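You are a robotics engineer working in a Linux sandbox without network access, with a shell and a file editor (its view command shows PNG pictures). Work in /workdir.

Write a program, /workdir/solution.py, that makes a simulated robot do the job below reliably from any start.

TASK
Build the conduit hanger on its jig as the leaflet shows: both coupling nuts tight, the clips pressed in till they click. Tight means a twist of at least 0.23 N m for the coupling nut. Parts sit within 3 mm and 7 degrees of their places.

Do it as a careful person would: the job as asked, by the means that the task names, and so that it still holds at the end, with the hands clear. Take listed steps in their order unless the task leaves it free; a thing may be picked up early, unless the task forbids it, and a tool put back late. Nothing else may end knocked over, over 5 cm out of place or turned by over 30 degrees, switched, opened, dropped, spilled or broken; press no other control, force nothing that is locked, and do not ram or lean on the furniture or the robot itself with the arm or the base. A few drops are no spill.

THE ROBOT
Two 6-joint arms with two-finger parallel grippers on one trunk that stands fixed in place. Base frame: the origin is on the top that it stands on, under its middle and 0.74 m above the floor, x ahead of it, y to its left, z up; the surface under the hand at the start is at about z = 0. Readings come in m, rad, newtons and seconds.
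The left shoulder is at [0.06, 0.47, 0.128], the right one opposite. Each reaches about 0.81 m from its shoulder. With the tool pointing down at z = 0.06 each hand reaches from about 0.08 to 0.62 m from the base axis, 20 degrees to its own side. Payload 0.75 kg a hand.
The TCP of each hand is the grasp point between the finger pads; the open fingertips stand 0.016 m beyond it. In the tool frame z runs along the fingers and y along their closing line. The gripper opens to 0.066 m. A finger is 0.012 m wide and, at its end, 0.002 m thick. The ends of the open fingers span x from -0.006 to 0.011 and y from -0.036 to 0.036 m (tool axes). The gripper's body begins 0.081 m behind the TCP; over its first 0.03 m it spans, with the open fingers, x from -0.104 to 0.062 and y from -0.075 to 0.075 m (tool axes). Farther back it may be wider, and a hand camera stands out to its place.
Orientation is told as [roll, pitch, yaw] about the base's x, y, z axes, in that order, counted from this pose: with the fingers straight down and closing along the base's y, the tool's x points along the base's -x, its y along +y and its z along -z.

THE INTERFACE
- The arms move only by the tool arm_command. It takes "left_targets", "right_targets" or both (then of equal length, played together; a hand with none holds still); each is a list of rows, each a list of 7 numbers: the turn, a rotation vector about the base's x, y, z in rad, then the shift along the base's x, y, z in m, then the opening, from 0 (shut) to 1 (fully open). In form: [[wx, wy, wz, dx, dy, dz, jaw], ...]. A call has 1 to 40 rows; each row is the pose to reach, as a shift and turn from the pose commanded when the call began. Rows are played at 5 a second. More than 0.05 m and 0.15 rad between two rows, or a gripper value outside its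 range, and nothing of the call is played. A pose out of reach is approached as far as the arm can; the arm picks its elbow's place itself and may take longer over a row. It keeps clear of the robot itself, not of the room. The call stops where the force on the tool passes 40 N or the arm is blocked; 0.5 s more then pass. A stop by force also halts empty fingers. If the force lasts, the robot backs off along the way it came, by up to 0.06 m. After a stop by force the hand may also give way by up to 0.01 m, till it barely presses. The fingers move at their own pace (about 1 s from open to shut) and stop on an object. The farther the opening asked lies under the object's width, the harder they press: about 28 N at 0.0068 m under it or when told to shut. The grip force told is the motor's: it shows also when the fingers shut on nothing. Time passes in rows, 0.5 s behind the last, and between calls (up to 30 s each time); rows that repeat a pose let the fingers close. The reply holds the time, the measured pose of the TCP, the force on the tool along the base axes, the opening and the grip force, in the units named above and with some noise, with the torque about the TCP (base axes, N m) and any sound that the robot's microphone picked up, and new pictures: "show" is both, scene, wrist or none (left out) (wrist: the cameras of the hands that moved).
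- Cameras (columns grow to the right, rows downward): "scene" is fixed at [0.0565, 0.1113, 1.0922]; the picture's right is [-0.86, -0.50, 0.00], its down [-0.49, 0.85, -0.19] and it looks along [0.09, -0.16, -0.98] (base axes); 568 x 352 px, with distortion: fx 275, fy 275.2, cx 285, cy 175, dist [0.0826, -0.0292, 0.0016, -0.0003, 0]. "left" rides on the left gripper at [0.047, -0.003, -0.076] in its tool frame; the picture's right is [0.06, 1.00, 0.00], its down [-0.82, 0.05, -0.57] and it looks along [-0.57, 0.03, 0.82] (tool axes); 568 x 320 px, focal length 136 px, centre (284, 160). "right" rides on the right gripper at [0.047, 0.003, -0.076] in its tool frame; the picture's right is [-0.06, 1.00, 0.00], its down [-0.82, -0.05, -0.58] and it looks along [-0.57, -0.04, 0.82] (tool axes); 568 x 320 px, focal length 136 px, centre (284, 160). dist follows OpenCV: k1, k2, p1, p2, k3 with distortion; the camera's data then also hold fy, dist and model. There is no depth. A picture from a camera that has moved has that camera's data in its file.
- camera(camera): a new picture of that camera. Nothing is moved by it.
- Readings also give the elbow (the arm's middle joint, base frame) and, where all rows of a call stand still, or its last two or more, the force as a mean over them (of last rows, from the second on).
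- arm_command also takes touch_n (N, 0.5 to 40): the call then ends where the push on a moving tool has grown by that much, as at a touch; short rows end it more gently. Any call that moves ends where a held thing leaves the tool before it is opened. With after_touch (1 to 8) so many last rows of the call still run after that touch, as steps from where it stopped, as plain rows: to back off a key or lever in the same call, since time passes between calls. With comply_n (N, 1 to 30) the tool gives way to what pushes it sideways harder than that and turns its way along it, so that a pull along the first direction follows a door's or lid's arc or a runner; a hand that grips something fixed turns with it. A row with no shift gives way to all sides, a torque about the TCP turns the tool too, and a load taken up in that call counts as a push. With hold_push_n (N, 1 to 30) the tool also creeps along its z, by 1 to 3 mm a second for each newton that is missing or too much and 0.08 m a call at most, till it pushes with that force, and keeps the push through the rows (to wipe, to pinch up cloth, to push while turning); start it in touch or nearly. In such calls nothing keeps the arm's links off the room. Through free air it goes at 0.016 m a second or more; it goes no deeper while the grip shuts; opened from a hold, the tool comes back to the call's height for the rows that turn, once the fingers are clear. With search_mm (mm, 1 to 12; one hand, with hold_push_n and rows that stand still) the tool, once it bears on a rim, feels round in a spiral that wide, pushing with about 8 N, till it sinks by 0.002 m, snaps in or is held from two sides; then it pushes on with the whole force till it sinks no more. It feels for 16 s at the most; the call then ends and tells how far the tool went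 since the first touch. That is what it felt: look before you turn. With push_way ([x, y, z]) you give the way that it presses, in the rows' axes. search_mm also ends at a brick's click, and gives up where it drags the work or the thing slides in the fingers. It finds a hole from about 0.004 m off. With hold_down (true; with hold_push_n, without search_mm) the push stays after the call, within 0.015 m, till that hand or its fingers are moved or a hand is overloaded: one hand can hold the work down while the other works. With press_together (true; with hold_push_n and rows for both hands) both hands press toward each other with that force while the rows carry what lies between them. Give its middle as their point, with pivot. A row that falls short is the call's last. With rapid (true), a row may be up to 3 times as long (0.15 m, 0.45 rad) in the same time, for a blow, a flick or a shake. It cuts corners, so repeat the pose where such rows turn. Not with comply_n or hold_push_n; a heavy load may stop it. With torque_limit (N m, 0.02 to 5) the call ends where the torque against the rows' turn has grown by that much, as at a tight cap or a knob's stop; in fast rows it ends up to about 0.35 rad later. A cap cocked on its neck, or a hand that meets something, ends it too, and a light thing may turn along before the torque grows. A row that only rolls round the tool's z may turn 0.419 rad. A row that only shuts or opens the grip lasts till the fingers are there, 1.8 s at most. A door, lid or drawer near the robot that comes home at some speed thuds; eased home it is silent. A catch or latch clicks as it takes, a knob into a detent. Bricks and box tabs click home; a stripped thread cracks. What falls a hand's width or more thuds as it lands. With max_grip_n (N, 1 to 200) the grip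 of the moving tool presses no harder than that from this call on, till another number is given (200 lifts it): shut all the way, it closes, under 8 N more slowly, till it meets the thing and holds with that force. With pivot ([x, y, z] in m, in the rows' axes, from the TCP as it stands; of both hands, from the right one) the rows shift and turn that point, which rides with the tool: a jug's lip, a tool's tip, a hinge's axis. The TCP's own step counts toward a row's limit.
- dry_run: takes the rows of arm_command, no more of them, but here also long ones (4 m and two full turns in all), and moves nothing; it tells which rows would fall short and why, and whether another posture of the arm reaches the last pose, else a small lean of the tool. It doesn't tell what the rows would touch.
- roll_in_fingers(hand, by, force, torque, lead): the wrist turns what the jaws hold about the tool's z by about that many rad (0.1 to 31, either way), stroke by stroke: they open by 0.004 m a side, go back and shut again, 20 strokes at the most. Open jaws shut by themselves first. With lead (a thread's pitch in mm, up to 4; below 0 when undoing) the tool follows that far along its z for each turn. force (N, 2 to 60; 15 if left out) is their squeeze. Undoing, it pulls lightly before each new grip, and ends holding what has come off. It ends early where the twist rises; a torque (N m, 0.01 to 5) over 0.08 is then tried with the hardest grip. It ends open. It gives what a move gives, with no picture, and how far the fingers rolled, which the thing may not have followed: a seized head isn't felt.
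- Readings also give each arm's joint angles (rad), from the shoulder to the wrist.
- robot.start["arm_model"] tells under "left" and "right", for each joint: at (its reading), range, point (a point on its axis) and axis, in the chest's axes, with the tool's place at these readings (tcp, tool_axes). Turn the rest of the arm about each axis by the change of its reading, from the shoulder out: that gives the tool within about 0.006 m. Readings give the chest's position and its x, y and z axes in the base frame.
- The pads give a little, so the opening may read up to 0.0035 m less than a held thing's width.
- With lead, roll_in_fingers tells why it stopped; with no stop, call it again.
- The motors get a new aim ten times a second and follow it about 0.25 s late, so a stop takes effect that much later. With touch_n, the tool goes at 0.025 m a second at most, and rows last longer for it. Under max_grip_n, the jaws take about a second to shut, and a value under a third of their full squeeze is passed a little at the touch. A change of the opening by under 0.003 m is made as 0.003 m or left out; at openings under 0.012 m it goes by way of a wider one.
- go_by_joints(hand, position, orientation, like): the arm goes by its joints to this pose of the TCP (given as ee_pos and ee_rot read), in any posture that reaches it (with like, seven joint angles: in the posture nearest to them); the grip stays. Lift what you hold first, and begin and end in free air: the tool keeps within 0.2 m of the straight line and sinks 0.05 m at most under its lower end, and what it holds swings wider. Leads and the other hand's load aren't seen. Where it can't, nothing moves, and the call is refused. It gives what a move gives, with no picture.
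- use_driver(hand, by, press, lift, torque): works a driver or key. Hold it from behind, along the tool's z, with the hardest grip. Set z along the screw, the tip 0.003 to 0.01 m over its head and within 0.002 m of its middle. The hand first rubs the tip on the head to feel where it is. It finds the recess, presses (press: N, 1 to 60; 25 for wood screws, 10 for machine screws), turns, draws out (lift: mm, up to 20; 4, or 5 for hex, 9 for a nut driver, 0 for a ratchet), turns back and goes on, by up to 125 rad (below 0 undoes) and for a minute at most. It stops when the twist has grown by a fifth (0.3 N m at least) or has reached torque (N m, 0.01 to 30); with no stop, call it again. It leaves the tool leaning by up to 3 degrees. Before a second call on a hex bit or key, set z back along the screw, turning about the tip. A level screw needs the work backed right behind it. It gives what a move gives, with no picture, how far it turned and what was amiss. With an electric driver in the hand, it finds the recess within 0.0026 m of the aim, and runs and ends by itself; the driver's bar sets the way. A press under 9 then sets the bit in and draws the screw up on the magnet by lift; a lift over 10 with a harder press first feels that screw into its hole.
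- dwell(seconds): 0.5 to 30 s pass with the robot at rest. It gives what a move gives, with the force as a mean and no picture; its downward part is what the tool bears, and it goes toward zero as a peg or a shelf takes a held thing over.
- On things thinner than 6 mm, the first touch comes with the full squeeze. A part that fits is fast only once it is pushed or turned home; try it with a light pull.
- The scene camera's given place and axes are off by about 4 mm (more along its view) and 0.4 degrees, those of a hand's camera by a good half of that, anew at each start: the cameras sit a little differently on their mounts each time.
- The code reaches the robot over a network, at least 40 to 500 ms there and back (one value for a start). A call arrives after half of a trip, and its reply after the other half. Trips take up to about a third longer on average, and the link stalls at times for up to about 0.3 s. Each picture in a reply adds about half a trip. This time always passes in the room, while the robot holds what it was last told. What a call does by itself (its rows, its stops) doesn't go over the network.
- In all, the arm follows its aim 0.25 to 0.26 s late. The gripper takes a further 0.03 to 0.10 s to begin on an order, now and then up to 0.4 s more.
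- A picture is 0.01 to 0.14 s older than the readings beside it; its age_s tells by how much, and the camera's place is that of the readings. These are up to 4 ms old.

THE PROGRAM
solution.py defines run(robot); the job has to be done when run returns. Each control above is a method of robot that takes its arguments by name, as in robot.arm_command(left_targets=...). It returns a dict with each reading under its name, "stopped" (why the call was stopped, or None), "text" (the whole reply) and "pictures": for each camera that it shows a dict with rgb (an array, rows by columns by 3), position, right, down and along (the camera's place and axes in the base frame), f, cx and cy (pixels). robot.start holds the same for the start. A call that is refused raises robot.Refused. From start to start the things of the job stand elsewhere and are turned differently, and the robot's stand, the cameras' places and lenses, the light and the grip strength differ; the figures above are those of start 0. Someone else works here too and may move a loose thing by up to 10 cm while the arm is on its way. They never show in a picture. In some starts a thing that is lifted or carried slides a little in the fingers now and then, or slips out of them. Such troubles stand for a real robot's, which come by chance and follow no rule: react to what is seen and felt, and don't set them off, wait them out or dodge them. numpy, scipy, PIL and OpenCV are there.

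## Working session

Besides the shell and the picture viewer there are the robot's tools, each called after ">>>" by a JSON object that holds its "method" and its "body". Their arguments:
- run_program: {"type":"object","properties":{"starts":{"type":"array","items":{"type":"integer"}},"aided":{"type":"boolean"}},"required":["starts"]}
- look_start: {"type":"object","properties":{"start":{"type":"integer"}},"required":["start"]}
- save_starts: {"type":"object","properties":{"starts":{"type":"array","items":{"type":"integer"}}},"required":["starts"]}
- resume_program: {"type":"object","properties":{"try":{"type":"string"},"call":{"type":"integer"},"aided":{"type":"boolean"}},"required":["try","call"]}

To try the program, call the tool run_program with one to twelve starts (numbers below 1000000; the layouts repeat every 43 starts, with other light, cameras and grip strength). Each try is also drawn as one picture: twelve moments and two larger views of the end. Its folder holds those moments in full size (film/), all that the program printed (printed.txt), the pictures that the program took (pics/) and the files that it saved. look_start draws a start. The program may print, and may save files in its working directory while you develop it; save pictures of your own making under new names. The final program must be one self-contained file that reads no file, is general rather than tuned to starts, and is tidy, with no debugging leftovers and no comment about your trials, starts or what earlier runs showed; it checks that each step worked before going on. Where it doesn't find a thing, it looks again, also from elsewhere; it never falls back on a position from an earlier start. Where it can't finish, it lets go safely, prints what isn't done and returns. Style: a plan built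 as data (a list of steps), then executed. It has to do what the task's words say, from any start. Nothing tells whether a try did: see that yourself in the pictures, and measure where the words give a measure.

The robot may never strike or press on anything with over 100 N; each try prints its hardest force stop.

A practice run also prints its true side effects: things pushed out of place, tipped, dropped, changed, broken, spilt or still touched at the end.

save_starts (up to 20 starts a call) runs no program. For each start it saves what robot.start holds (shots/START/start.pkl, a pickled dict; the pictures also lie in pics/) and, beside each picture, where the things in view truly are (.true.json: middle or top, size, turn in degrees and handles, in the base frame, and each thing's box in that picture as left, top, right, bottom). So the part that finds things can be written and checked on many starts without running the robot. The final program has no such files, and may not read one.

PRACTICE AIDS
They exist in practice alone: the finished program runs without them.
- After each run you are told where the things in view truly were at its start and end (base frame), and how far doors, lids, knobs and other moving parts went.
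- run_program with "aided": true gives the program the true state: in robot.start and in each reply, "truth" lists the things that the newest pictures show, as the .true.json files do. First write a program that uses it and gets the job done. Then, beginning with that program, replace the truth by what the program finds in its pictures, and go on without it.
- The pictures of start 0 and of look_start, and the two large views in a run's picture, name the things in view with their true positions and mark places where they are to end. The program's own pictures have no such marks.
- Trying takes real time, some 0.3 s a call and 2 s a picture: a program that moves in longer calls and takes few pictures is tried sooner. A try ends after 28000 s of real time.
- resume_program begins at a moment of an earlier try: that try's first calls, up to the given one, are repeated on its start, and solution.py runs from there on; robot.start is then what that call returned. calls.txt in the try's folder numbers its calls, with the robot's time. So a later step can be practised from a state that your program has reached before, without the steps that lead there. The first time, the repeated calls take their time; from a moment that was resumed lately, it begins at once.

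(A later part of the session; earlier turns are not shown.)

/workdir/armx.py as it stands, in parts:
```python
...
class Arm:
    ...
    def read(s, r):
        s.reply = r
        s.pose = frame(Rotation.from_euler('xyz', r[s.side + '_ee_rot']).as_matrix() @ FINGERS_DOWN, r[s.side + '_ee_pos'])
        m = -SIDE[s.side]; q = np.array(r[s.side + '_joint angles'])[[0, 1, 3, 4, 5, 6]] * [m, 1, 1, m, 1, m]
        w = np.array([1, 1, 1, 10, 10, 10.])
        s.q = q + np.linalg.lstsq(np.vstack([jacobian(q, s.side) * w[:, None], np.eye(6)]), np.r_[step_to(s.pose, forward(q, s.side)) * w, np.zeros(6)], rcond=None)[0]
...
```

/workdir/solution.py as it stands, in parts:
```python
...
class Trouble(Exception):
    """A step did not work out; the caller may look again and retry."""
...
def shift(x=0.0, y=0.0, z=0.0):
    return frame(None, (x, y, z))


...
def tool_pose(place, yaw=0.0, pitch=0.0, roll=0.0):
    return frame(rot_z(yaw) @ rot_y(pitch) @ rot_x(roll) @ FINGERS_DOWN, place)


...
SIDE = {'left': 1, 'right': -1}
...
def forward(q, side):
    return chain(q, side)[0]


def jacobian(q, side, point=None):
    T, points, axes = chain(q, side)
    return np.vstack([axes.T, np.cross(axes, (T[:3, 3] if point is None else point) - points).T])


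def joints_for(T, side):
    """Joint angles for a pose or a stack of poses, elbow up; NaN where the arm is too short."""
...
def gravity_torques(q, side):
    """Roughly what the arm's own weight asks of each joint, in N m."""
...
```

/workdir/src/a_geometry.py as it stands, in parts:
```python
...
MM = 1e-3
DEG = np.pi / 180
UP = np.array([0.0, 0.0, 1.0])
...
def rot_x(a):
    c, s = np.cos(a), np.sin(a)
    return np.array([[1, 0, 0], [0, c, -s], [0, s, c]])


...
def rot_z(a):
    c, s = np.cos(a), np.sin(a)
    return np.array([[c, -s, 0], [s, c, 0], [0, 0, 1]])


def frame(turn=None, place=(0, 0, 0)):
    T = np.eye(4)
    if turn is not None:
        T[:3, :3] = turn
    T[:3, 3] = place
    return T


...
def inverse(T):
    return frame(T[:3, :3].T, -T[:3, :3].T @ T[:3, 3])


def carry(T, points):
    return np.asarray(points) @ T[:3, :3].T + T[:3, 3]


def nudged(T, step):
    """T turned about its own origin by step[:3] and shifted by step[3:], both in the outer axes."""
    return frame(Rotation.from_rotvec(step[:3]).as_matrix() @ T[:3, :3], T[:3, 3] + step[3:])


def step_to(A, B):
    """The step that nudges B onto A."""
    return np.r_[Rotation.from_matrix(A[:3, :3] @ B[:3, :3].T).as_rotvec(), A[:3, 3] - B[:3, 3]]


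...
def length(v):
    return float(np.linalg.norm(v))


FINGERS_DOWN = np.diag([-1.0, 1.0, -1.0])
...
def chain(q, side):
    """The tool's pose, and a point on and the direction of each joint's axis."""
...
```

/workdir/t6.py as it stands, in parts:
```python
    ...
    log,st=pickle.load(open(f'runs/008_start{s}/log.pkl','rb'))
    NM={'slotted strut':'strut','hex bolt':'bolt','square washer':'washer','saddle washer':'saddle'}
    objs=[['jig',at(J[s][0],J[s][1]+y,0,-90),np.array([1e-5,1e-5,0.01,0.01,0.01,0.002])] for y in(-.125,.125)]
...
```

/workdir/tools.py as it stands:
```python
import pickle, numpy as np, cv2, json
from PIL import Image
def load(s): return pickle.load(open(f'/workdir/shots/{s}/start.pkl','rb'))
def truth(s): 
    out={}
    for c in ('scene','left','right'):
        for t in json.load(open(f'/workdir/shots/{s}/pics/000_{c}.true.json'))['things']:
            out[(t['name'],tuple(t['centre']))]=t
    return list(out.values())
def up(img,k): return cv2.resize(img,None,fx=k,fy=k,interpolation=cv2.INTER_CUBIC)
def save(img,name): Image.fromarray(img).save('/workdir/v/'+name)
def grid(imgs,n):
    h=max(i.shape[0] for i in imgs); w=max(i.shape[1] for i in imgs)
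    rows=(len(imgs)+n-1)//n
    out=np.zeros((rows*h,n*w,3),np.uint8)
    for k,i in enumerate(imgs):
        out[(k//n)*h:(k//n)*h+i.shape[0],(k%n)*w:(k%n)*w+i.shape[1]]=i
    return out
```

View /workdir/v/a.png

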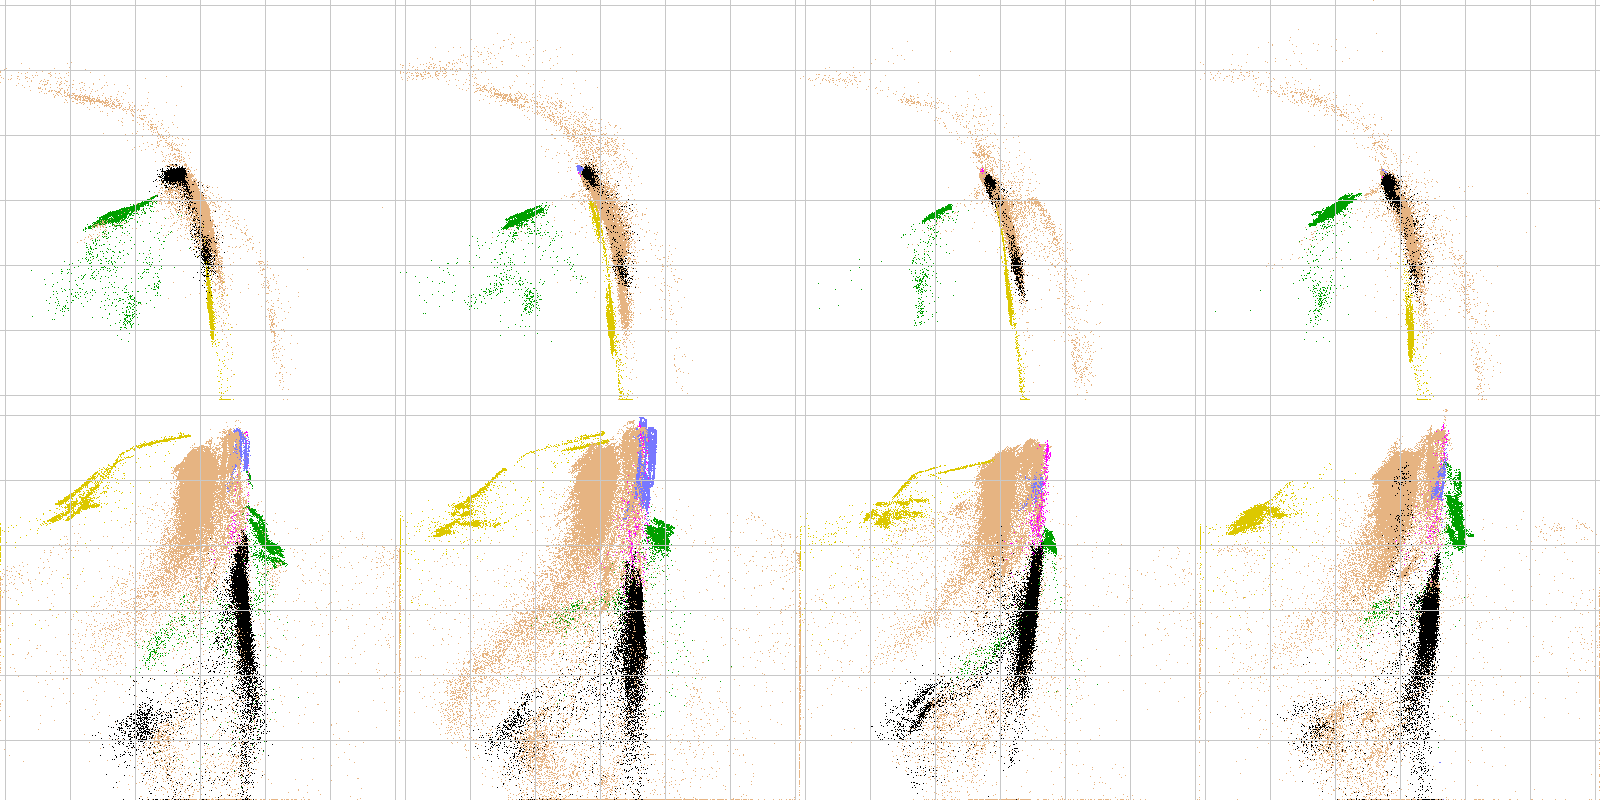

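```bash
cd /workdir && cat > src/b_shapes.py <<'E'


# ---------------------------------------------------------------- shapes (outlines in mm)

def rectangle(width, depth, x=0.0, y=0.0):
    return np.array([[-width, -depth], [width, -depth], [width, depth], [-width, depth]]) / 2 + [x, y]


def arc(radius, angles, x=0.0, y=0.0):
    return np.c_[radius * np.cos(angles) + x, radius * np.sin(angles) + y]


def circle(diameter, x=0.0):
    return arc(diameter / 2, np.arange(16) * np.pi / 8, x)


def hexagon(across_flats):
    return arc(across_flats / np.sqrt(3), (np.arange(6) + 0.5) * np.pi / 3)


SIDEWAYS = frame(rot_x(np.pi / 2))


class Prism:
    """An outline with holes, drawn out along the z of its own axes."""

    def __init__(self, outline, low, high, holes=(), axes=np.eye(4)):
        loops = [np.asarray(outline) * MM] + [np.asarray(hole)[::-1] * MM for hole in holes]
        self.corners = np.vstack(loops)
        self.sides = np.vstack([np.roll(loop, -1, 0) - loop for loop in loops])
        self.sides_before = np.vstack([loop - np.roll(loop, 1, 0) for loop in loops])
        self.low, self.high, self.axes, self.back = low * MM, high * MM, axes, inverse(axes)
        self.rings = [carry(axes, np.c_[loops[0], np.full(len(loops[0]), z)]) for z in (self.low, self.high)]

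    def edges(self):
        """Each edge as its start, its run and the normals of its two faces."""
        for corner, side, before in zip(self.corners, self.sides, self.sides_before):
            out, out_before = (np.r_[s[1], -s[0], 0] / length(s) for s in (side, before))
            for start, *ways in ((np.r_[corner, self.high], np.r_[side, 0], UP, out),
                                 (np.r_[corner, self.low], np.r_[side, 0], -UP, out),
                                 (np.r_[corner, self.low], UP * (self.high - self.low), out_before, out)):
                yield carry(self.axes, start), *(self.axes[:3, :3] @ way for way in ways)

    def contains(self, points):
        p = carry(self.back, points)
        with np.errstate(all='ignore'):
            share = (p[:, 1:2] - self.corners[:, 1]) / self.sides[:, 1]
            crossed = (share >= 0) & (share < 1) & (self.corners[:, 0] + share * self.sides[:, 0] > p[:, :1])
        return (crossed.sum(1) % 2 == 1) & (p[:, 2] > self.low) & (p[:, 2] < self.high)

    def hit(self, origin, rays):
        """How many ray lengths lie between the origin and the prism; infinite for a miss."""
        o, d = carry(self.back, origin), rays @ self.back[:3, :3].T
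        e, w = self.sides, self.corners - o[:2]
        with np.errstate(all='ignore'):
            det = d[:, :1] * e[:, 1] - d[:, 1:2] * e[:, 0]
            t = (w[:, 0] * e[:, 1] - w[:, 1] * e[:, 0]) / det
            share = (w[:, 0] * d[:, 1:2] - w[:, 1] * d[:, :1]) / det
            crossed, z = (share >= 0) & (share < 1), o[2] + t * d[:, 2:]
            first = np.where(crossed & (t > 0) & (z >= self.low) & (z <= self.high), t, np.inf).min(1)
            for level in (self.low, self.high):
                cap = (level - o[2]) / d[:, 2]
                inside = (crossed & (t > cap[:, None])).sum(1) % 2 == 1
                first = np.where(inside & (cap > 0) & (cap < first), cap, first)
        return first


class Solid:
    """A union of prisms in one colour class, with points about 1 mm apart along its true edges."""

    def __init__(self, ink, *prisms):
        self.ink, self.prisms = ink, prisms
        rows = []
        for start, run, n1, n2 in itertools.chain(*(prism.edges() for prism in prisms)):
            count = max(1, round(length(run) / MM))
            rows += [(start + run * (k + 0.5) / count, run / count, n1, n2) for k in range(count)]
        points, runs, n1, n2 = np.array(rows).transpose(1, 0, 2)
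        across = np.cross(runs, n1) / np.linalg.norm(runs, axis=1, keepdims=True)
        filled = sum(self.contains(points + 0.1 * MM * (np.cos(a) * n1 + np.sin(a) * across)) * 1
                     for a in (np.arange(8) + 0.5) * np.pi / 4)
        blunt = (n1 * n2).sum(1) > 0.8
        real = np.where(blunt, filled < 6, (filled != 4) & (filled != 8))
        self.points, self.runs, self.n1, self.n2 = points[real], runs[real], n1[real], n2[real]
        self.sharp, self.rank = ~blunt[real], np.arange(real.sum()) * 0.6180340 % 1
        self.corners = np.vstack([ring for prism in prisms for ring in prism.rings])
        self.centre = (self.corners.min(0) + self.corners.max(0)) / 2
        self.radius = np.linalg.norm(self.corners - self.centre, axis=1).max()

    def contains(self, points):
        return np.any([prism.contains(points) for prism in self.prisms], 0)

    def hit(self, origin, rays):
        to_centre = self.centre - origin
        along = rays @ to_centre / np.linalg.norm(rays, axis=1)
        near = np.nonzero(to_centre @ to_centre - along ** 2 < self.radius ** 2)[0]
        first = np.full(len(rays), np.inf)
        if len(near):
            first[near] = np.min([prism.hit(origin, rays[near]) for prism in self.prisms], 0)
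        return first


def clip_solid(ink, inner, outer, middle, sweep=120):
    angles = np.radians(np.linspace(-90 - sweep, -90 + sweep, 11))
    ring = np.vstack([arc(outer, angles, 0, middle), arc(inner, angles[::-1], 0, middle)])
    foot = np.array([[-10.5, 0], [10.5, 0], [12.5, 2], [12.5, 9], [-12.5, 9], [-12.5, 2]])
    return Solid(ink, Prism(ring, -11, 11, axes=SIDEWAYS), Prism(rectangle(30, 22), 9, 13),
                 Prism(foot, -6, 6, axes=SIDEWAYS))


BOARD_TOP, TRAY_FLOOR, TRAY_RIM, HALF_SPAN = 18 * MM, 24.4 * MM, 27.9 * MM, 125 * MM
POCKET = Solid('dark', Prism(rectangle(51, 51), 18, 27.9, [rectangle(45, 45)]),
               Prism(rectangle(45, 45), 18, 24.4, [hexagon(18)]))
BOARD = Solid(None, Prism(rectangle(320, 80), 0, 18))
SOLIDS = {
    'bolt': Solid('metal', Prism(hexagon(17), 0, 6.4), Prism(circle(10), 6.4, 48)),
    'square washer': Solid('yellow', Prism(rectangle(41, 41), 0, 6, [circle(11.4)])),
    'strut': Solid('metal', Prism(rectangle(300, 41), 19, 21, [circle(11.5, x) for x in (-125, 125)]
                                  + [rectangle(26.9, 13.7, x) for x in (-75, -25, 25, 75)]),
                   *[Prism(rectangle(300, 2, 0, y), 0, 19) for y in (-19.5, 19.5)]),
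    'saddle washer': Solid('green', Prism(rectangle(40, 52), 10.6, 16, [circle(11.4)]),
                           *[Prism(rectangle(40, 4.5, 0, y), 0, 10.6) for y in (-23.75, 23.75)]),
    'coupling nut': Solid('metal', Prism(hexagon(17), 0, 30, [circle(10)])),
    'small clip': clip_solid('blue', 11.5, 15.5, 28),
    'large clip': clip_solid('orange', 15, 19, 31.5),
}
E
cat > src/c_vision.py <<'E'


# ---------------------------------------------------------------- pictures

FINGER_OUTLINE = np.array([[0, -1, 18], [10, -1, 16], [10, -4, 16], [20, -29, -37], [27, -9, -45], [27, -60, -45],
                           [29, -200, -52], [0, -200, -70], [-13, -7, -71], [-22, -8, -57]]) * MM


def soft(x):
    return 1 / (1 + np.exp(-np.clip(x, -20, 20)))


INKS = {
    'green': lambda red, blue, light: soft((-red - 0.33) / 0.06) * soft((0.4 - blue) / 0.08),
    'blue': lambda red, blue, light: soft((blue - 0.55) / 0.08) * soft((-red - 0.2) / 0.08),
    'orange': lambda red, blue, light: soft((red - 0.32 + 0.05 * np.minimum(light, 0)) / 0.05),
    'yellow': lambda red, blue, light: (soft((-blue - 0.42 + 0.55 * np.minimum(light, 0.3)) / 0.07)
                                        * soft((0.24 - red) / 0.04)),
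    'dark': lambda red, blue, light: (np.maximum(soft((-light - 0.4) / 0.08) * soft((blue - red - 0.1) / 0.05),
                                                 soft((-light - 1.4) / 0.15))
                                      * soft((red + 0.38) / 0.05) * soft((0.4 - red) / 0.05)),
    'metal': lambda red, blue, light: (soft((blue - red - 0.17) / 0.04) * soft((red + 0.36) / 0.05)
                                       * soft((0.5 - blue) / 0.05) * soft((light + 1) / 0.15)),
}


class Picture:
    """A hand camera's picture, with the camera's pose and a mask of what the fingers leave in view."""

    def __init__(self, shot, tool, mount, gap):
        self.rgb, self.focal, self.middle = shot['rgb'], shot['f'], np.array([shot['cx'], shot['cy']]) - 0.5
        self.size = np.array(self.rgb.shape[1::-1])
        self.pose = tool @ mount
        fingers = np.zeros(self.rgb.shape[:2], np.uint8)
        for way in (1, -1):
            corners = self.pixels(carry(inverse(mount), (FINGER_OUTLINE - [0, gap / 2, 0]) * [1, way, 1]))
            for patch in ([0, 1, 2, 3, 4, 9], [4, 5, 6, 7, 8, 9]):
                cv2.fillConvexPoly(fingers, cv2.convexHull(corners[patch].round().astype(np.int32)), 1)
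        self.free = cv2.dilate(fingers, cv2.getStructuringElement(cv2.MORPH_ELLIPSE, (7, 7))) == 0
        colours = self.rgb[:170:2, ::2][self.free[:170:2, ::2]] + 8.0
        warmth = np.log(colours[:, 0] / colours[:, 2])
        wooden = (colours[:, 1] > 88) & (warmth > 0.15) & (warmth < 0.65)
        self.wood = np.median(colours[wooden] if wooden.any() else colours, 0).astype(np.float32)
        self.inks = {}

    def pixels(self, points):
        return points[..., :2] / np.maximum(points[..., 2:], 1e-3) * self.focal + self.middle

    def project(self, world_points):
        return self.pixels(carry(inverse(self.pose), world_points))

    def rays(self, pixels):
        return np.c_[(pixels - self.middle) / self.focal, np.ones(len(pixels))]

    def on_level(self, pixels, height):
        """Where these pixels' rays meet a level plane; far away where they do not."""
        rays = self.rays(np.reshape(pixels, (-1, 2))) @ self.pose[:3, :3].T
        return self.pose[:3, 3] + rays * ((height - self.pose[2, 3]) / np.minimum(rays[:, 2], -1e-3))[:, None]

    def shows(self, pixels, border=3):
        inside = ((pixels > border) & (pixels < self.size - 1 - border)).all(1)
        column, row = np.clip(pixels.round(), 0, self.size - 1).astype(int).T
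        return inside & self.free[row, column]

    def tints(self):
        """Redness, blueness and lightness as log ratios to the table's wood."""
        logs = np.log((cv2.GaussianBlur(self.rgb.astype(np.float32), (0, 0), 0.6) + 8) / self.wood)
        return logs[..., 0] - logs[..., 1], logs[..., 2] - logs[..., 1], logs[..., 1]

    def ink(self, name):
        if name not in self.inks:
            self.inks[name] = (INKS[name](*self.tints()) * 255).astype(np.uint8)
        return self.inks[name]


def sampled(image, pixels):
    return cv2.remap(image, pixels.astype(np.float32), None, cv2.INTER_CUBIC,
                     borderMode=cv2.BORDER_REPLICATE).astype(np.float32)


def first_hits(items, rays):
    """Distances along camera rays to solids posed in the camera's axes."""
    first = np.full(len(rays), np.inf)
    for solid, pose in items:
        back = inverse(pose)
        first = np.minimum(first, solid.hit(back[:3, 3], rays @ back[:3, :3].T))
    return first


def visible_edges(picture, item, scene, spacing=2.0):
    """Edge points of one solid in the camera's axes, their normals in the picture, and the side that it fills."""
    solid, pose = item
    to_eye = inverse(pose)[:3, 3] - solid.points
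    faces1, faces2 = (to_eye * solid.n1).sum(1) > 0, (to_eye * solid.n2).sum(1) > 0
    chosen = np.nonzero((faces1 != faces2) | (faces1 & solid.sharp))[0]
    points = carry(pose, solid.points[chosen])
    pixels = picture.pixels(points)
    runs = picture.pixels(points + solid.runs[chosen] @ pose[:3, :3].T) - pixels
    span = np.linalg.norm(runs, axis=1)
    keep = (points[:, 2] > 0.02) & (solid.rank[chosen] < span / spacing) & picture.shows(pixels)
    points, pixels, normals = points[keep], pixels[keep], runs[keep, ::-1] * [1, -1] / span[keep, None]
    keep = first_hits(scene, points) > 1 - 0.5 * MM / np.linalg.norm(points, axis=1)
    points, pixels, normals = points[keep], pixels[keep], normals[keep]
    filled = []
    for way in (-0.8, 0.8):
        rays = picture.rays(pixels + way * normals)
        own = first_hits([item], rays)
        filled.append(np.isfinite(own) * 1.0)
    return points, normals, filled[0] - filled[1]


class Evidence:
    """For each visible edge point of some solids: how it moves with their pose, and the picture across it."""

    STEP = 0.5

    def __init__(self, pictures, members, pose, others, spread):
        found = []
        for picture in pictures:
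            back = inverse(picture.pose)
            items = [(solid, back @ pose @ offset) for solid, offset in members]
            scene = items + [(solid, back @ place) for solid, place in others]
            edges = [visible_edges(picture, item, scene) for item in items]
            points, normals, sides = (np.concatenate(column) for column in zip(*edges))
            if len(points) > 3:
                pull = np.c_[normals, -(normals * points[:, :2]).sum(1) / points[:, 2]] * picture.focal / points[:, 2:]
                pull = pull @ picture.pose[:3, :3].T
                slopes = np.c_[np.cross(carry(picture.pose, points) - pose[:3, 3], pull), pull]
                inks = np.concatenate([[solid.ink] * len(edge[0]) for (solid, _), edge in zip(members, edges)])
                found.append((picture, picture.pixels(points), normals, sides, inks, slopes))
        self.count = sum(len(entry[1]) for entry in found)
        if self.count:
            self.slopes = np.vstack([entry[5] for entry in found])
            self.outer = np.concatenate([entry[3] for entry in found]) != 0
            self.doubt = np.sqrt(np.percentile(((self.slopes @ spread) * self.slopes).sum(1), 90))
            self.reach = np.clip(np.ceil(2.5 * self.doubt), 2, 14)
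            self.offsets = np.arange(-self.reach, self.reach + 0.1, self.STEP)
            columns = zip(*(self.profiles(*entry[:5]) for entry in found))
            self.contrast, self.strength, self.weight = (np.concatenate(column) for column in columns)

    def profiles(self, picture, pixels, normals, sides, inks):
        offsets = np.arange(-self.reach - 1.5, self.reach + 1.6, self.STEP)
        lines = pixels[:, None] + normals[:, None] * offsets[:, None]
        along = (normals[:, ::-1] * [1, -1])[:, None]
        colours = sum(sampled(picture.rgb, lines + k * along) for k in (-1, 0, 1)) / 3
        contrast = np.linalg.norm(colours[:, 4:-2] - colours[:, 2:-4], axis=2)
        strength = contrast ** 2 / (contrast ** 2 + 18 ** 2)
        for name in set(inks):
            rows = (inks == name) & (sides != 0)
            if rows.any():
                ink = sampled(picture.ink(name), lines[rows]) / 255
                fall = (ink[:, :-6] - ink[:, 6:]) * sides[rows, None]
                strength[rows] *= np.clip(0.6 + fall, 0.3, 1) if name == 'metal' else np.clip(0.15 + fall, 0.05, 1)
        strength *= picture.shows(lines[:, 3:-3].reshape(-1, 2), 0).reshape(strength.shape)
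        distance, index = cKDTree(pixels).query(pixels, 8, distance_upper_bound=3.2)
        index = index.clip(0, len(pixels) - 1)
        apart = abs(((pixels[index] - pixels[:, None]) * normals[:, None]).sum(2))
        parallel = abs((normals[index] * normals[:, None]).sum(2)) > 0.9
        crowded = (np.isfinite(distance) & parallel & (apart > 0.5) & (apart < 2.2)).any(1)
        return contrast, strength, np.where(sides != 0, np.where(crowded, 0.5, 1.0), np.where(crowded, 0.05, 0.4))

    def search(self, home, spread, rng):
        """The step that lays most edge points on edges of the picture, by narrowing random trials."""
        stiffness, mean, cover = np.linalg.inv(spread), home, spread * 1.5
        rows = rng.permutation(self.count)[:300]
        for blur in (self.doubt / 2.5, self.doubt / 4, self.doubt / 8, 0.3, 0.2):
            gain = ndimage.gaussian_filter1d(self.strength[rows], max(blur, 0.2) / self.STEP, axis=1, mode='constant')
            gain = np.pad(gain * (self.weight[rows, None] * (1 + blur) * self.count / len(rows)), ((0, 0), (1, 1)))
            steps = mean + rng.normal(size=(700, 6)) @ np.linalg.cholesky(cover).T
            cells = ((steps @ self.slopes[rows].T + self.reach) / self.STEP + 1.5).astype(int).clip(0, gain.shape[1] - 1)
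            merit = gain[np.arange(len(rows)), cells].sum(1) - (((steps - home) @ stiffness) * (steps - home)).sum(1)
            best = steps[np.argsort(-merit)[:25]]
            mean, cover = best[:8].mean(0), np.cov(best.T) + 0.15 * cover
        return mean

    def settle(self, home, spread):
        """Least squares onto the nearest edges: the step, its information and the share of edges that agree."""
        c, rows = self.contrast, np.arange(self.count)
        peak = np.pad((c[:, 1:-1] >= c[:, :-2]) & (c[:, 1:-1] > c[:, 2:]), ((0, 0), (1, 1)))
        k = (self.strength * peak * np.exp(-0.5 * (self.offsets / 1.1) ** 2)).argmax(1).clip(1, c.shape[1] - 2)
        before, top, after = c[rows, k - 1], c[rows, k], c[rows, k + 1]
        seen = self.offsets[k] + self.STEP * np.clip((before - after) / np.minimum(2 * (before - 2 * top + after), -1e-6),
                                                     -0.5, 0.5)
        trust, stiffness, step = self.strength[rows, k] * peak[rows, k], np.linalg.inv(spread), np.zeros(6)
        for width in (1.0, 0.6, 0.45, 0.45):
            agree = trust / (1 + ((seen - self.slopes @ step) / width) ** 2)
            weights = agree * self.weight / 0.7 ** 2
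            information = self.slopes.T @ (self.slopes * weights[:, None])
            step = np.linalg.solve(information + stiffness, self.slopes.T @ (weights * seen) + stiffness @ home)
        return step, information, (agree * self.weight).sum() / self.weight.sum()


class Fit:
    """The pose of a rigid group of solids that best matches the pictures, near a guess with a given spread."""

    def __init__(self, pictures, members, guess, spread, others=()):
        self.pose, self.information, self.support, self.count = guess, np.zeros((6, 6)), 0.0, 0
        rng, window = np.random.default_rng(0), spread
        for stage in range(4):
            evidence = Evidence(pictures, members, self.pose, others, window)
            if evidence.count < 8:
                self.support = 0.0
                break
            home = step_to(guess, self.pose)
            if stage < 2 and evidence.doubt > 0.7:
                step = evidence.search(home if stage == 0 else np.zeros(6), window, rng)
                window = window * min(0.5, max(0.25, 0.6 / evidence.doubt)) ** 2
            else:
                step, self.information, self.support = evidence.settle(home, spread)
                self.count, window = evidence.count, window * 1e-2
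            self.pose = nudged(self.pose, step)
        self.spread = np.linalg.inv(self.information + np.linalg.inv(spread))


def spread_of(tilt, turn, slide, rise):
    """A covariance from doubts in degrees and millimetres."""
    return np.diag(np.r_[np.array([tilt, tilt, turn]) * DEG, np.array([slide, slide, rise]) * MM] ** 2)
E
cat > dev.py <<'E'
import sys,glob,pickle,os
os.environ.setdefault('OMP_NUM_THREADS','1'); os.environ.setdefault('OPENBLAS_NUM_THREADS','1')
for f in sorted(glob.glob('/workdir/src/*.py')): exec(compile(open(f).read(),f,'exec'))
from tools import save,grid,up,truth,load
np.set_printoptions(linewidth=200,suppress=True,precision=2)
def overlay(p,items,k=3,roi=None,gamma=1,others=()):
    im=cv2.resize((255*(p.rgb/255.)**gamma).astype(np.uint8),None,fx=k,fy=k,interpolation=cv2.INTER_CUBIC); b=inverse(p.pose); sc=[(s,b@T) for s,T in items]; al=[]
    for it in sc:
        pts,n,sd=visible_edges(p,it,sc+[(s,b@T) for s,T in others],1.5); al.append(p.pixels(pts))
        for u,s in zip(al[-1],sd): cv2.circle(im,tuple(np.round(((u+.5)*k-.5)*16).astype(int)),12,(255,0,0) if s else (255,0,255),-1,cv2.LINE_AA,4)
    if roi is not None and np.isscalar(roi):
        c=p.project(carry(items[0][1],items[0][0].centre)); x=int(np.clip(c[0]-roi/2,0,568-roi)); y=int(np.clip(c[1]-roi/2,0,320-roi)); roi=(x,y,x+roi,y+roi)
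    if roi is not None: im=im[roi[1]*k:roi[3]*k,roi[0]*k:roi[2]*k]
    return im
def at(x,y,z,yaw): return frame(rot_z(yaw*DEG),[x,y,z])
E
cat > t10.py <<'E'
from dev import *
import time
log,st=pickle.load(open('runs/009_start0/log.pkl','rb'))
E=[r for h,t,a,r in log if t=='jaw' and h=='left']; out=[]
for r in E[0],E[2],E[4],E[5]:
    p=r['pictures']['left']; T=frame(Rotation.from_euler('xyz',r['left_ee_rot']).as_matrix()@FINGERS_DOWN,r['left_ee_pos']); M=inverse(T)@frame(np.array([p['right'],p['down'],p['along']]).T,p['position'])
    P=Picture(p,T,M,r['left_finger_gap']); im=P.rgb.copy(); im[~P.free]=im[~P.free]//2+[0,80,0]; out.append(im)
save(grid(out,2),'a.png')
for s in (0,3,8,10):
    V,T,N,TH=pickle.load(open(f'cal{s}.pkl','rb')); rng=np.random.default_rng(0); res=[]
    for d in V:
        P=Picture(dict(rgb=d['rgb'],f=136.1,cx=284,cy=160),d['T']@inverse(d['M']),d['M'],0.066)
        for j in (0,1):
            u=P.project(T[j][:3,3]+[0,0,.025])
            if P.shows(u[None],25)[0] and u[1]<110 and abs(u[0]-284)<180:
                t=time.process_time(); g=nudged(T[j],np.r_[0,0,0,rng.normal(size=2)*0.004,0]); f=Fit([P],[(POCKET,np.eye(4))],g,spread_of(.1,1,5,.3))
                res.append(np.r_[j,f.pose[:3,3]*1e3,f.support*100,f.count,(time.process_time()-t)*1e3])
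    res=np.array(res)
    for j in(0,1): print(s,j,(res[:,0]==j).sum(),np.median(res[res[:,0]==j],0)[1:],res[res[:,0]==j].std(0)[1:5])
E
python t10.py
```

```text
0 0 22 [280.03 -76.41  -0.2   72.63 351.5   91.39] [0.11 0.26 0.09 4.64]
0 1 7 [279.94 173.93  -0.    74.67 314.    75.78] [0.06 0.09 0.05 4.17]
3 0 5 [ 278.99 -175.19   -0.99   58.7   297.     90.41] [0.13 0.81 0.21 6.93]
3 1 17 [279.84  75.19  -0.58  57.42 333.    92.84] [0.07 0.34 0.08 3.2 ]
8 0 13 [279.03 -74.87  -0.95  46.59 342.   110.07] [0.3  0.54 0.11 6.75]
8 1 13 [279.3  173.21   3.12  28.62 346.   100.14] [1.16 1.13 0.11 3.71]
10 0 3 [ 281.05 -277.38    0.24   58.97  307.     93.88] [0.38 1.83 0.05 3.24]
10 1 26 [279.97 -26.01  -0.74  55.76 334.5  102.72] [0.24 0.22 0.09 5.07]
```

View /workdir/v/a.png

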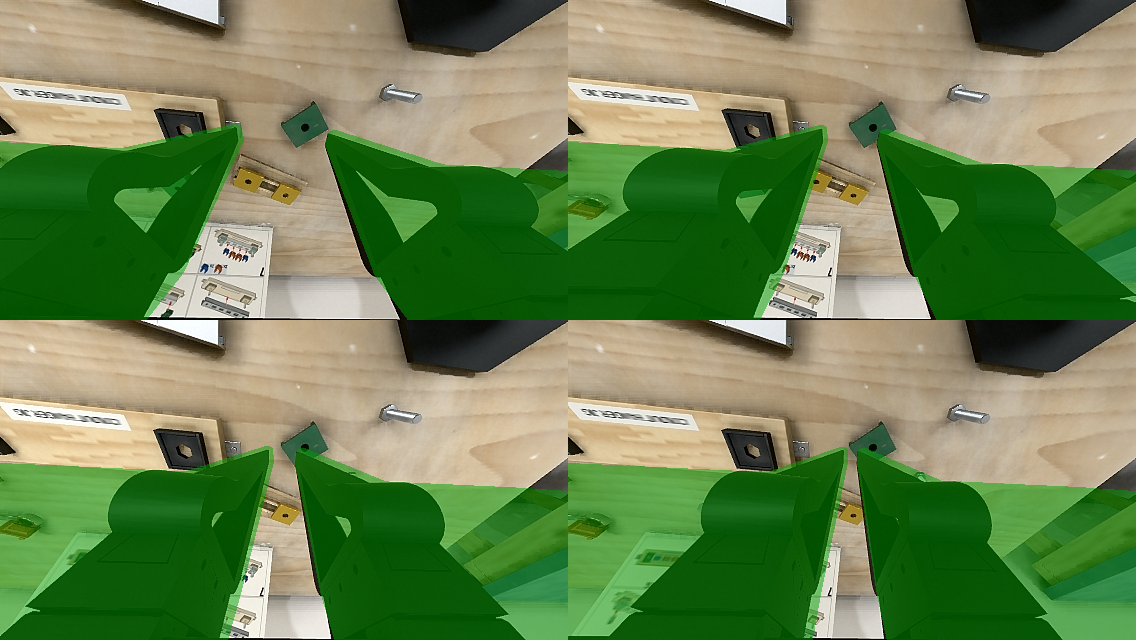

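```bash
cd /workdir && python - <<'E'
s=open('src/c_vision.py').read()
s=s.replace("""[[0, -1, 18], [10, -1, 16], [10, -4, 16], [20, -29, -37], [27, -9, -45], [27, -60, -45],
                           [29, -200, -52], [0, -200, -70], [-13, -7, -71], [-22, -8, -57]]""","""[[0, -1, 18], [10, -1, 16], [10, -3, 16], [20, -28, -37], [27, -8, -45], [27, -60, -45],
                           [29, -200, -52], [0, -200, -70], [-13, -5, -71], [-22, -6, -57]]""")
open('src/c_vision.py','w').write(s)
E
cat > src/d_arm.py <<'E'


# ---------------------------------------------------------------- one arm

FULL_GAP = 66 * MM
AIM_NOISE = np.array([1.0, 1.2, 1.6, 2.5, 2.5, 3.0]) * 1e-3
ERROR_DOUBT = np.r_[[0.035] * 3, [0.05] * 3, [0.004] * 3, [1.6 * MM] * 3, 0.001, 0.001]
POSTURE_DOUBT = spread_of(0.1, 0.1, 0.4, 0.4)


class Arm:
    """Moves one arm in true coordinates, making up for its joints' friction and for the errors of its readings."""

    def __init__(self, robot, side):
        self.robot, self.side = robot, side
        self.errors = np.zeros(len(ERROR_DOUBT))
        self.extra_lead, self.opening, self.held, self.aim = np.zeros((2, 6)), FULL_GAP, None, None
        self.take(robot.start)
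        shot = robot.start['pictures'][side]
        axes = Rotation.from_matrix(np.array([shot['right'], shot['down'], shot['along']]).T).as_matrix()
        self.told_mount = inverse(forward(self.q, side)) @ frame(axes, shot['position'])

    def take(self, reply):
        """Keep a reply's readings; the tool's pose is read more finely than the joints, so it sharpens them."""
        self.reply, self.gap, flip = reply, reply[self.side + '_finger_gap'], -SIDE[self.side]
        q = np.array(reply[self.side + '_joint angles'])[[0, 1, 3, 4, 5, 6]] * [flip, 1, 1, flip, 1, flip]
        read = frame(Rotation.from_euler('xyz', reply[self.side + '_ee_rot']).as_matrix() @ FINGERS_DOWN,
                     reply[self.side + '_ee_pos'])
        weights = np.array([1, 1, 1, 10, 10, 10.0])
        self.q = q + np.linalg.lstsq(np.vstack([jacobian(q, self.side) * weights[:, None], np.eye(6)]),
                                     np.r_[step_to(read, forward(q, self.side)) * weights, np.zeros(6)], rcond=None)[0]

    def offsets(self, q, errors):
        return errors[:6] + np.r_[0, errors[12:], 0, 0, 0] * (gravity_torques(q, self.side) - [0, 6, 4, 0, 0, 0])

    def tool_at(self, q, errors):
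        return forward(q + self.offsets(q, errors), self.side)

    def mount(self, errors):
        return nudged(self.told_mount, errors[6:12])

    @property
    def pose(self):
        return self.tool_at(self.q, self.errors)

    def joints(self, pose):
        q = joints_for(pose, self.side)
        return q - self.offsets(q, self.errors)

    def leads(self, q):
        """How far the aim must lie ahead of each joint to move it down (first row) or up (second row)."""
        g = gravity_torques(q, self.side)
        sag = np.array([0, -3.5 - 2.3 * g[1], -1.5 * g[2], -10 * g[3], -5 * g[4], 0])
        friction = np.array([1.8, 7.5 + 1.35 * abs(g[1]), 6.0, 1.5, 3.0, 1.5])
        return np.array([sag - friction, sag + friction]) * 1e-3 + self.extra_lead

    def anchor(self):
        """Make the commanded pose known, in free air."""
        self.aim = self.q + self.leads(self.q).mean(0)
        pose = forward(self.aim, self.side)
        turn = Rotation.from_matrix(pose[:3, :3] @ FINGERS_DOWN).as_euler('xyz')
        self.take(self.robot.go_by_joints(hand=self.side, position=list(pose[:3, 3]), orientation=list(turn)))

    def play(self, aims, **options):
        """Command these joint aims, one row each, or more where they lie too far apart."""
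        poses = [forward(self.aim, self.side)]
        for before, after in zip([self.aim] + aims, aims):
            step = step_to(forward(after, self.side), poses[-1])
            count = int(max(length(step[:3]) / 0.14, length(step[3:]) / 0.045)) + 1
            poses += [forward(before + (after - before) * (k + 1) / count, self.side) for k in range(count)]
        for first in range(0, len(poses) - 1, 40):
            rows = [[*step_to(pose, poses[first]), self.opening / FULL_GAP] for pose in poses[first + 1:first + 41]]
            last = first + 41 >= len(poses)
            self.take(self.robot.arm_command(**{self.side + '_targets': rows}, **(options if last else {})))
            if self.reply['stopped'] or 'out of reach' in self.reply['text']:
                self.aim = self.q.copy()
                return False
        self.aim = aims[-1]
        return True

    def follow(self, path, rest=3, learn=True, **options):
        """Run through joint targets with the aim led by what friction and weight need; learn from the miss."""
        aims, before, lead, ways = [], self.q, self.aim - self.q, np.zeros(6, int)
        for q in path:
            moving, leads = abs(q - before) > 0.15 * AIM_NOISE, self.leads(q)
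            ways = np.where(moving, np.sign(q - before), ways).astype(int)
            lead = np.where(ways > 0, leads[1], np.where(ways < 0, leads[0], np.clip(lead, *np.sort(leads, 0))))
            aims.append(q + lead)
            before = np.where(moving, q, before)
        done = self.play(aims + aims[-1:] * rest, **options)
        if done and learn and rest > 1:
            miss = (path[-1] - self.q) * (ways != 0)
            sure = miss ** 2 / (miss ** 2 + (2.5 * AIM_NOISE) ** 2)
            for row, way in enumerate((-1, 1)):
                self.extra_lead[row] += miss * np.where(ways == way, 0.25 + 0.65 * sure, 0.1 + 0.6 * sure)
        return done

    def line(self, goal, start=None, pace=20 * MM):
        """Joint targets along the straight way to a pose."""
        start = self.pose if start is None else start
        step = step_to(goal, start)
        count = int(max(length(step[3:]) / pace, length(step[:3]) / 0.1)) + 1
        path = [self.joints(nudged(start, step * (k + 1) / count)) for k in range(count)]
        if np.isnan(path).any():
            raise Trouble('a straight move leaves the reach')
        return path

    def swing(self, start, goal):
        """Joint targets along the straight way in joint space."""
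        poses = [forward(start + (goal - start) * t, self.side) for t in np.linspace(0, 1, 9)]
        steps = np.array([step_to(b, a) for a, b in zip(poses, poses[1:])])
        count = int(8 * max(np.linalg.norm(steps[:, :3], axis=1).max() / 0.13,
                            np.linalg.norm(steps[:, 3:], axis=1).max() / 0.038)) + 1
        return [start + (goal - start) * (k + 1) / count for k in range(count)]

    def set_jaws(self, opening, **options):
        self.opening = float(np.clip(opening, 0, FULL_GAP))
        self.play([self.aim], **options)

    def picture(self):
        """What the hand's camera shows now; the last reply's picture serves if it has one."""
        shot = self.reply['pictures'].get(self.side)
        if shot is None:
            self.play([self.aim], show='wrist')
            shot = self.reply['pictures'][self.side]
        return Picture(shot, self.pose, self.mount(self.errors), self.gap)


class Calibration:
    """Finds both arms' reading errors and the jig's place from the jig's poses as the cameras saw them."""

    def __init__(self, arms, jig):
        self.arms, self.first_jig, self.sightings = list(arms), jig, []
        self.doubt = np.r_[ERROR_DOUBT, ERROR_DOUBT, 0.1, 0.03, 0.03]
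        self.values, self.spread, self.jig = np.zeros(len(self.doubt)), np.diag(self.doubt ** 2), jig

    def errors(self, values, arm):
        return values[:-3].reshape(2, -1)[self.arms.index(arm)]

    def jig_at(self, values):
        return nudged(self.first_jig, np.r_[0, 0, values[-3:], 0])

    def in_camera(self, values, arm, q):
        errors = self.errors(values, arm)
        return inverse(arm.tool_at(q, errors) @ arm.mount(errors)) @ self.jig_at(values)

    def expected_spread(self, arm, picture, point):
        """How far the jig may seem displaced from here, as a step about the given point."""
        def seen(values):
            return picture.pose @ self.in_camera(values, arm, arm.q) @ inverse(self.jig) @ shift(*point)
        slopes = np.array([step_to(seen(self.values + d), seen(self.values)) / 1e-5
                           for d in np.eye(len(self.values)) * 1e-5]).T
        return slopes @ self.spread @ slopes.T + posture_spread(picture, point)

    def add(self, arm, picture, fit, offset):
        """Take in a fit of something that sits at this offset on the jig."""
        unsure = np.linalg.inv(fit.information + np.eye(6)) * 2 + posture_spread(picture, fit.pose[:3, 3])
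        self.sightings.append((arm, arm.q, picture.pose, fit.pose, offset, np.linalg.cholesky(np.linalg.inv(unsure)).T))

        def misfit(values):
            misses = [weight @ step_to(camera @ self.in_camera(values, who, q) @ place, seen)
                      for who, q, camera, seen, place, weight in self.sightings]
            return np.r_[np.concatenate([m / (1 + m @ m / 60) ** 0.25 for m in misses]), values / self.doubt]
        result = least_squares(misfit, self.values, x_scale=self.doubt, max_nfev=6)
        self.values, self.spread = result.x, np.linalg.inv(result.jac.T @ result.jac)
        self.jig = self.jig_at(self.values)
        for each in self.arms:
            each.errors = self.errors(self.values, each)


def posture_spread(picture, point):
    """The camera's own unsteadiness, as a step about a point that it looks at."""
    lever = np.eye(6)
    lever[3:, :3] = np.cross(np.eye(3), point - picture.pose[:3, 3]).T
    return lever @ POSTURE_DOUBT @ lever.T
E
cat > rec.py <<'E'


import pickle as _pk, time as _tm
class Recorder:
    def __init__(s, robot): s.r=robot; s.start=robot.start; s.Refused=robot.Refused; s.f=open('log.pkl','wb'); s.n=0; s.put('start',{},robot.start)
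    def put(s,name,k,r):
        r=dict(r); r['pictures']={c:{**p,'rgb':cv2.imencode('.png',p['rgb'],[cv2.IMWRITE_PNG_COMPRESSION,1])[1]} for c,p in r['pictures'].items()}
        _pk.dump((name,k,r),s.f); s.f.flush()
    def __getattr__(s,name):
        def call(**k):
            s.n+=1
            try: r=getattr(s.r,name)(**k)
            except s.r.Refused as e: s.put(name,k,{'refused':str(e),'pictures':{}}); raise
            s.put(name,k,r); return r
        return call
_run=run
def run(robot): _run(Recorder(robot)); print('cpu %.0f'%_tm.process_time())
E
cat >> dev.py <<'E'
def records(path):
    f=open(path if path.endswith('.pkl') else f'/workdir/runs/{path}/log.pkl','rb')
    while True:
        try: n,k,r=pickle.load(f)
        except EOFError: return
        for p in r['pictures'].values(): p['rgb']=cv2.imdecode(p['rgb'],1)
        yield n,k,r
class Replay:
    class Refused(Exception): pass
    def __init__(s,path): s.it=records(path); s.start=next(s.it)[2]; s.n=0
    def __getattr__(s,name):
        def call(**k):
            try: n,k0,r=next(s.it)
            except StopIteration: raise SystemExit('log ends')
            s.n+=1; s.last=r
            if n!=name: raise SystemExit(f'replay differs at {s.n}: {n} {name}')
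            if 'refused' in r: raise s.Refused(r['refused'])
            return r
        return call
E
cat > exp.py <<'E'

def blobs(picture, ink, least=25):
    mask = ((picture.ink(ink) > 127) & picture.free).astype(np.uint8)
    for contour in cv2.findContours(mask, cv2.RETR_EXTERNAL, cv2.CHAIN_APPROX_NONE)[0]:
        if cv2.contourArea(contour) >= least: yield contour[:, 0].astype(float)
def find_jig(picture):
    spots = []
    for c in blobs(picture, 'dark', 120):
        (x, y), sides, _ = cv2.minAreaRect((picture.on_level(c, TRAY_FLOOR)[:, :2] / MM).astype(np.float32))
        if 38 < min(sides) and max(sides) < 75: spots.append(np.array([x, y]) * MM)
    best = min(itertools.combinations(spots, 2), key=lambda p: abs(length(p[0] - p[1]) - .25))
    a, b = sorted(best, key=lambda p: -p[1]); return frame(rot_z(np.arctan2(*(b - a)[::-1])), np.r_[(a + b) / 2, 0])
POCKETS = [(POCKET, shift(x)) for x in (-HALF_SPAN, HALF_SPAN)]
def go(a, T, **k): return a.follow(a.swing(a.q, a.joints(T)), **k)
def aimed(a, point, yaw, pitch, dist):
    T = tool_pose([0, 0, 0], yaw * DEG, pitch * DEG); T[:3, 3] = point - T[:3, :3] @ [0.047 - 0.12 * dist, 0, dist - 0.076]; return T
def calibrate(arms, a, cal=None):
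    s = SIDE[a.side]; go(a, tool_pose([0.24, 0.14 * s, 0.18]), show='wrist'); p = a.picture(); jig = find_jig(p)
    cal = cal or Calibration(arms, jig)
    f = Fit([p], POCKETS, jig, spread_of(2, 1, 3, 6)); cal.add(a, p, f, np.eye(4)); print('first', f.support)
    for yaw, pitch, dist in ((-70, 0, .17), (-120, -25, .19), (-40, 30, .2), (60, 0, .17), (100, -20, .2), (0, -30, .2), (0, 0, .16)):
        P = carry(cal.jig, [-HALF_SPAN * s, 0, TRAY_FLOOR]); T = aimed(a, P, yaw * s, pitch, dist); q = a.joints(T)
        if np.isnan(q).any() or abs(q[0]) > 1.3 or abs(q[5]) > 2.85 or q[4] > 2.1 or q[2] < .5: print('skip', yaw); continue
        go(a, T, show='wrist'); p = a.picture(); off = shift(-HALF_SPAN * s); sp = cal.expected_spread(a, p, (cal.jig @ off)[:3, 3])
        f = Fit([p], [(m, inverse(off) @ o) for m, o in POCKETS], cal.jig @ off, sp); print('%.2f' % f.support, f.count, step_to(f.pose, cal.jig @ off) * 1e3, np.sqrt(np.diag(sp)) * 1e3); cal.add(a, p, f, off)
    print(a.errors * 1e3, np.sqrt(np.diag(cal.spread))[:14] * 1e3, cal.jig[:2, 3] * 1e3)
    return cal
def true_pose(a, name, near):
    t = min((t for t in a.robot.start['truth'] if t['name'] == name), key=lambda t: length(np.array(t['centre'][:2]) - near))
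    return frame(rot_z(t['yaw'] * DEG), [*t['centre'][:2], t['foot_top_z'][0]])
def tell(a, name):
    p = a.pose[:3, 3]; ts = [t for t in a.reply.get('truth', []) if t['name'] == name]
    if ts: t = min(ts, key=lambda t: length(np.array(t['centre']) - p)); print('   truth', t['centre'], t['yaw'], t['tilt'])
def pick(a, kind, pose, G, width, name=None, hover=0.05):
    S = SOLIDS[kind]; a.opening = min(FULL_GAP, width + .022); H = pose @ G @ shift(z=-hover); up = H.copy(); up[2, 3] = 0.12
    go(a, up, rest=1); a.follow(a.line(H), show='wrist'); f = Fit([a.picture()], [(S, np.eye(4))], pose, spread_of(.2, 3, 2, .5)); print('pick', kind, '%.2f' % f.support, step_to(f.pose, pose) * 1e3)
    T = f.pose @ G; a.follow(a.line(T, pace=.012)); print('  miss', step_to(a.pose, T) * 1e3); a.set_jaws(0); print('  gap', a.gap, a.reply[a.side + '_gripper_force'])
    inhand = inverse(a.pose) @ f.pose; inhand[1, 3] = inverse(G)[1, 3]
    a.follow(a.line(shift(z=.05) @ a.pose), show='wrist'); g = Fit([a.picture()], [(S, np.eye(4))], a.pose @ inhand, spread_of(2, 2, 1, .7)); print('  held %.2f' % g.support, g.count, step_to(g.pose, a.pose @ inhand) * 1e3, np.sqrt(np.diag(g.spread)) * 1e3, carry(g.pose, S.centre)); tell(a, name or kind)
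    return inverse(a.pose) @ g.pose
def insert(a, cal, kind, inhand, base, offset, members, entry, name=None):
    S = SOLIDS[kind]; B = cal.jig @ base; T = B @ offset @ inverse(inhand); up = T.copy(); up[2, 3] = max(0.13, T[2, 3] + entry + .03); go(a, up, rest=1)
    for h in (0.018, 0.003, 0.002):
        a.follow(a.line(shift(z=entry + h) @ T, pace=.012), show='wrist'); p = a.picture()
        g = Fit([p], [(S, np.eye(4))], a.pose @ inhand, spread_of(.7, .7, .4, .3)); inhand = inverse(a.pose) @ g.pose
        f = Fit([p], members, B, posture_spread(p, B[:3, 3]), [(S, g.pose)]); B = f.pose; T = B @ offset @ inverse(inhand)
        print('  hover %.2f %.2f' % (g.support, f.support), step_to(g.pose, B @ offset) * 1e3, (B[:3, 3] - (cal.jig @ base)[:3, 3]) * 1e3)
    a.follow(a.line(shift(z=-.002) @ T, pace=.003), learn=False, show='wrist'); print('  in', step_to(a.pose, T) * 1e3, a.reply[a.side + '_wrist_force']); tell(a, name or kind)
    return T
def release(a, width, name):
    a.set_jaws(width + .012); a.follow(a.line(a.pose @ shift(z=-.06)), show='wrist'); tell(a, name)
def top_grip(tip, yaw=0): return tool_pose([0, 0, tip + .017], yaw * DEG) @ shift(-.004)
def run(robot):
    np.set_printoptions(precision=1, suppress=True, linewidth=200, formatter={'float': lambda x: '%.1f' % x if abs(x) > .6 or x == 0 else '%.3g' % x})
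    arms = [Arm(robot, s) for s in SIDE]; a, b = arms
    for x in arms: x.anchor()
    go(b, tool_pose([0.27, -0.45, 0.22]), rest=0); cal = calibrate(arms, a)
    base = shift(-HALF_SPAN)
    inhand = pick(a, 'bolt', true_pose(a, 'hex bolt', [.309, .42]), top_grip(.028, -60), .010, 'hex bolt')
    insert(a, cal, 'bolt', inhand, base, frame(rot_z(np.pi / 2 * 0 + 120 * DEG), [0, 0, BOARD_TOP]), [(POCKET, np.eye(4))], .0064, 'hex bolt'); release(a, .012, 'hex bolt')
    inhand = pick(a, 'square washer', true_pose(a, 'square washer', [.364, .252]), top_grip(.001, 90), .041)
    insert(a, cal, 'square washer', inhand, base, shift(z=TRAY_FLOOR + .002), [(POCKET, np.eye(4)), (SOLIDS['bolt'], shift(z=BOARD_TOP))], .040); release(a, .041, 'square washer')
E
cat src/*.py exp.py rec.py > solution.py; df -h /workdir | tail -1
```

```text
/dev/vda        252G  2.1G   80G   3% /
```

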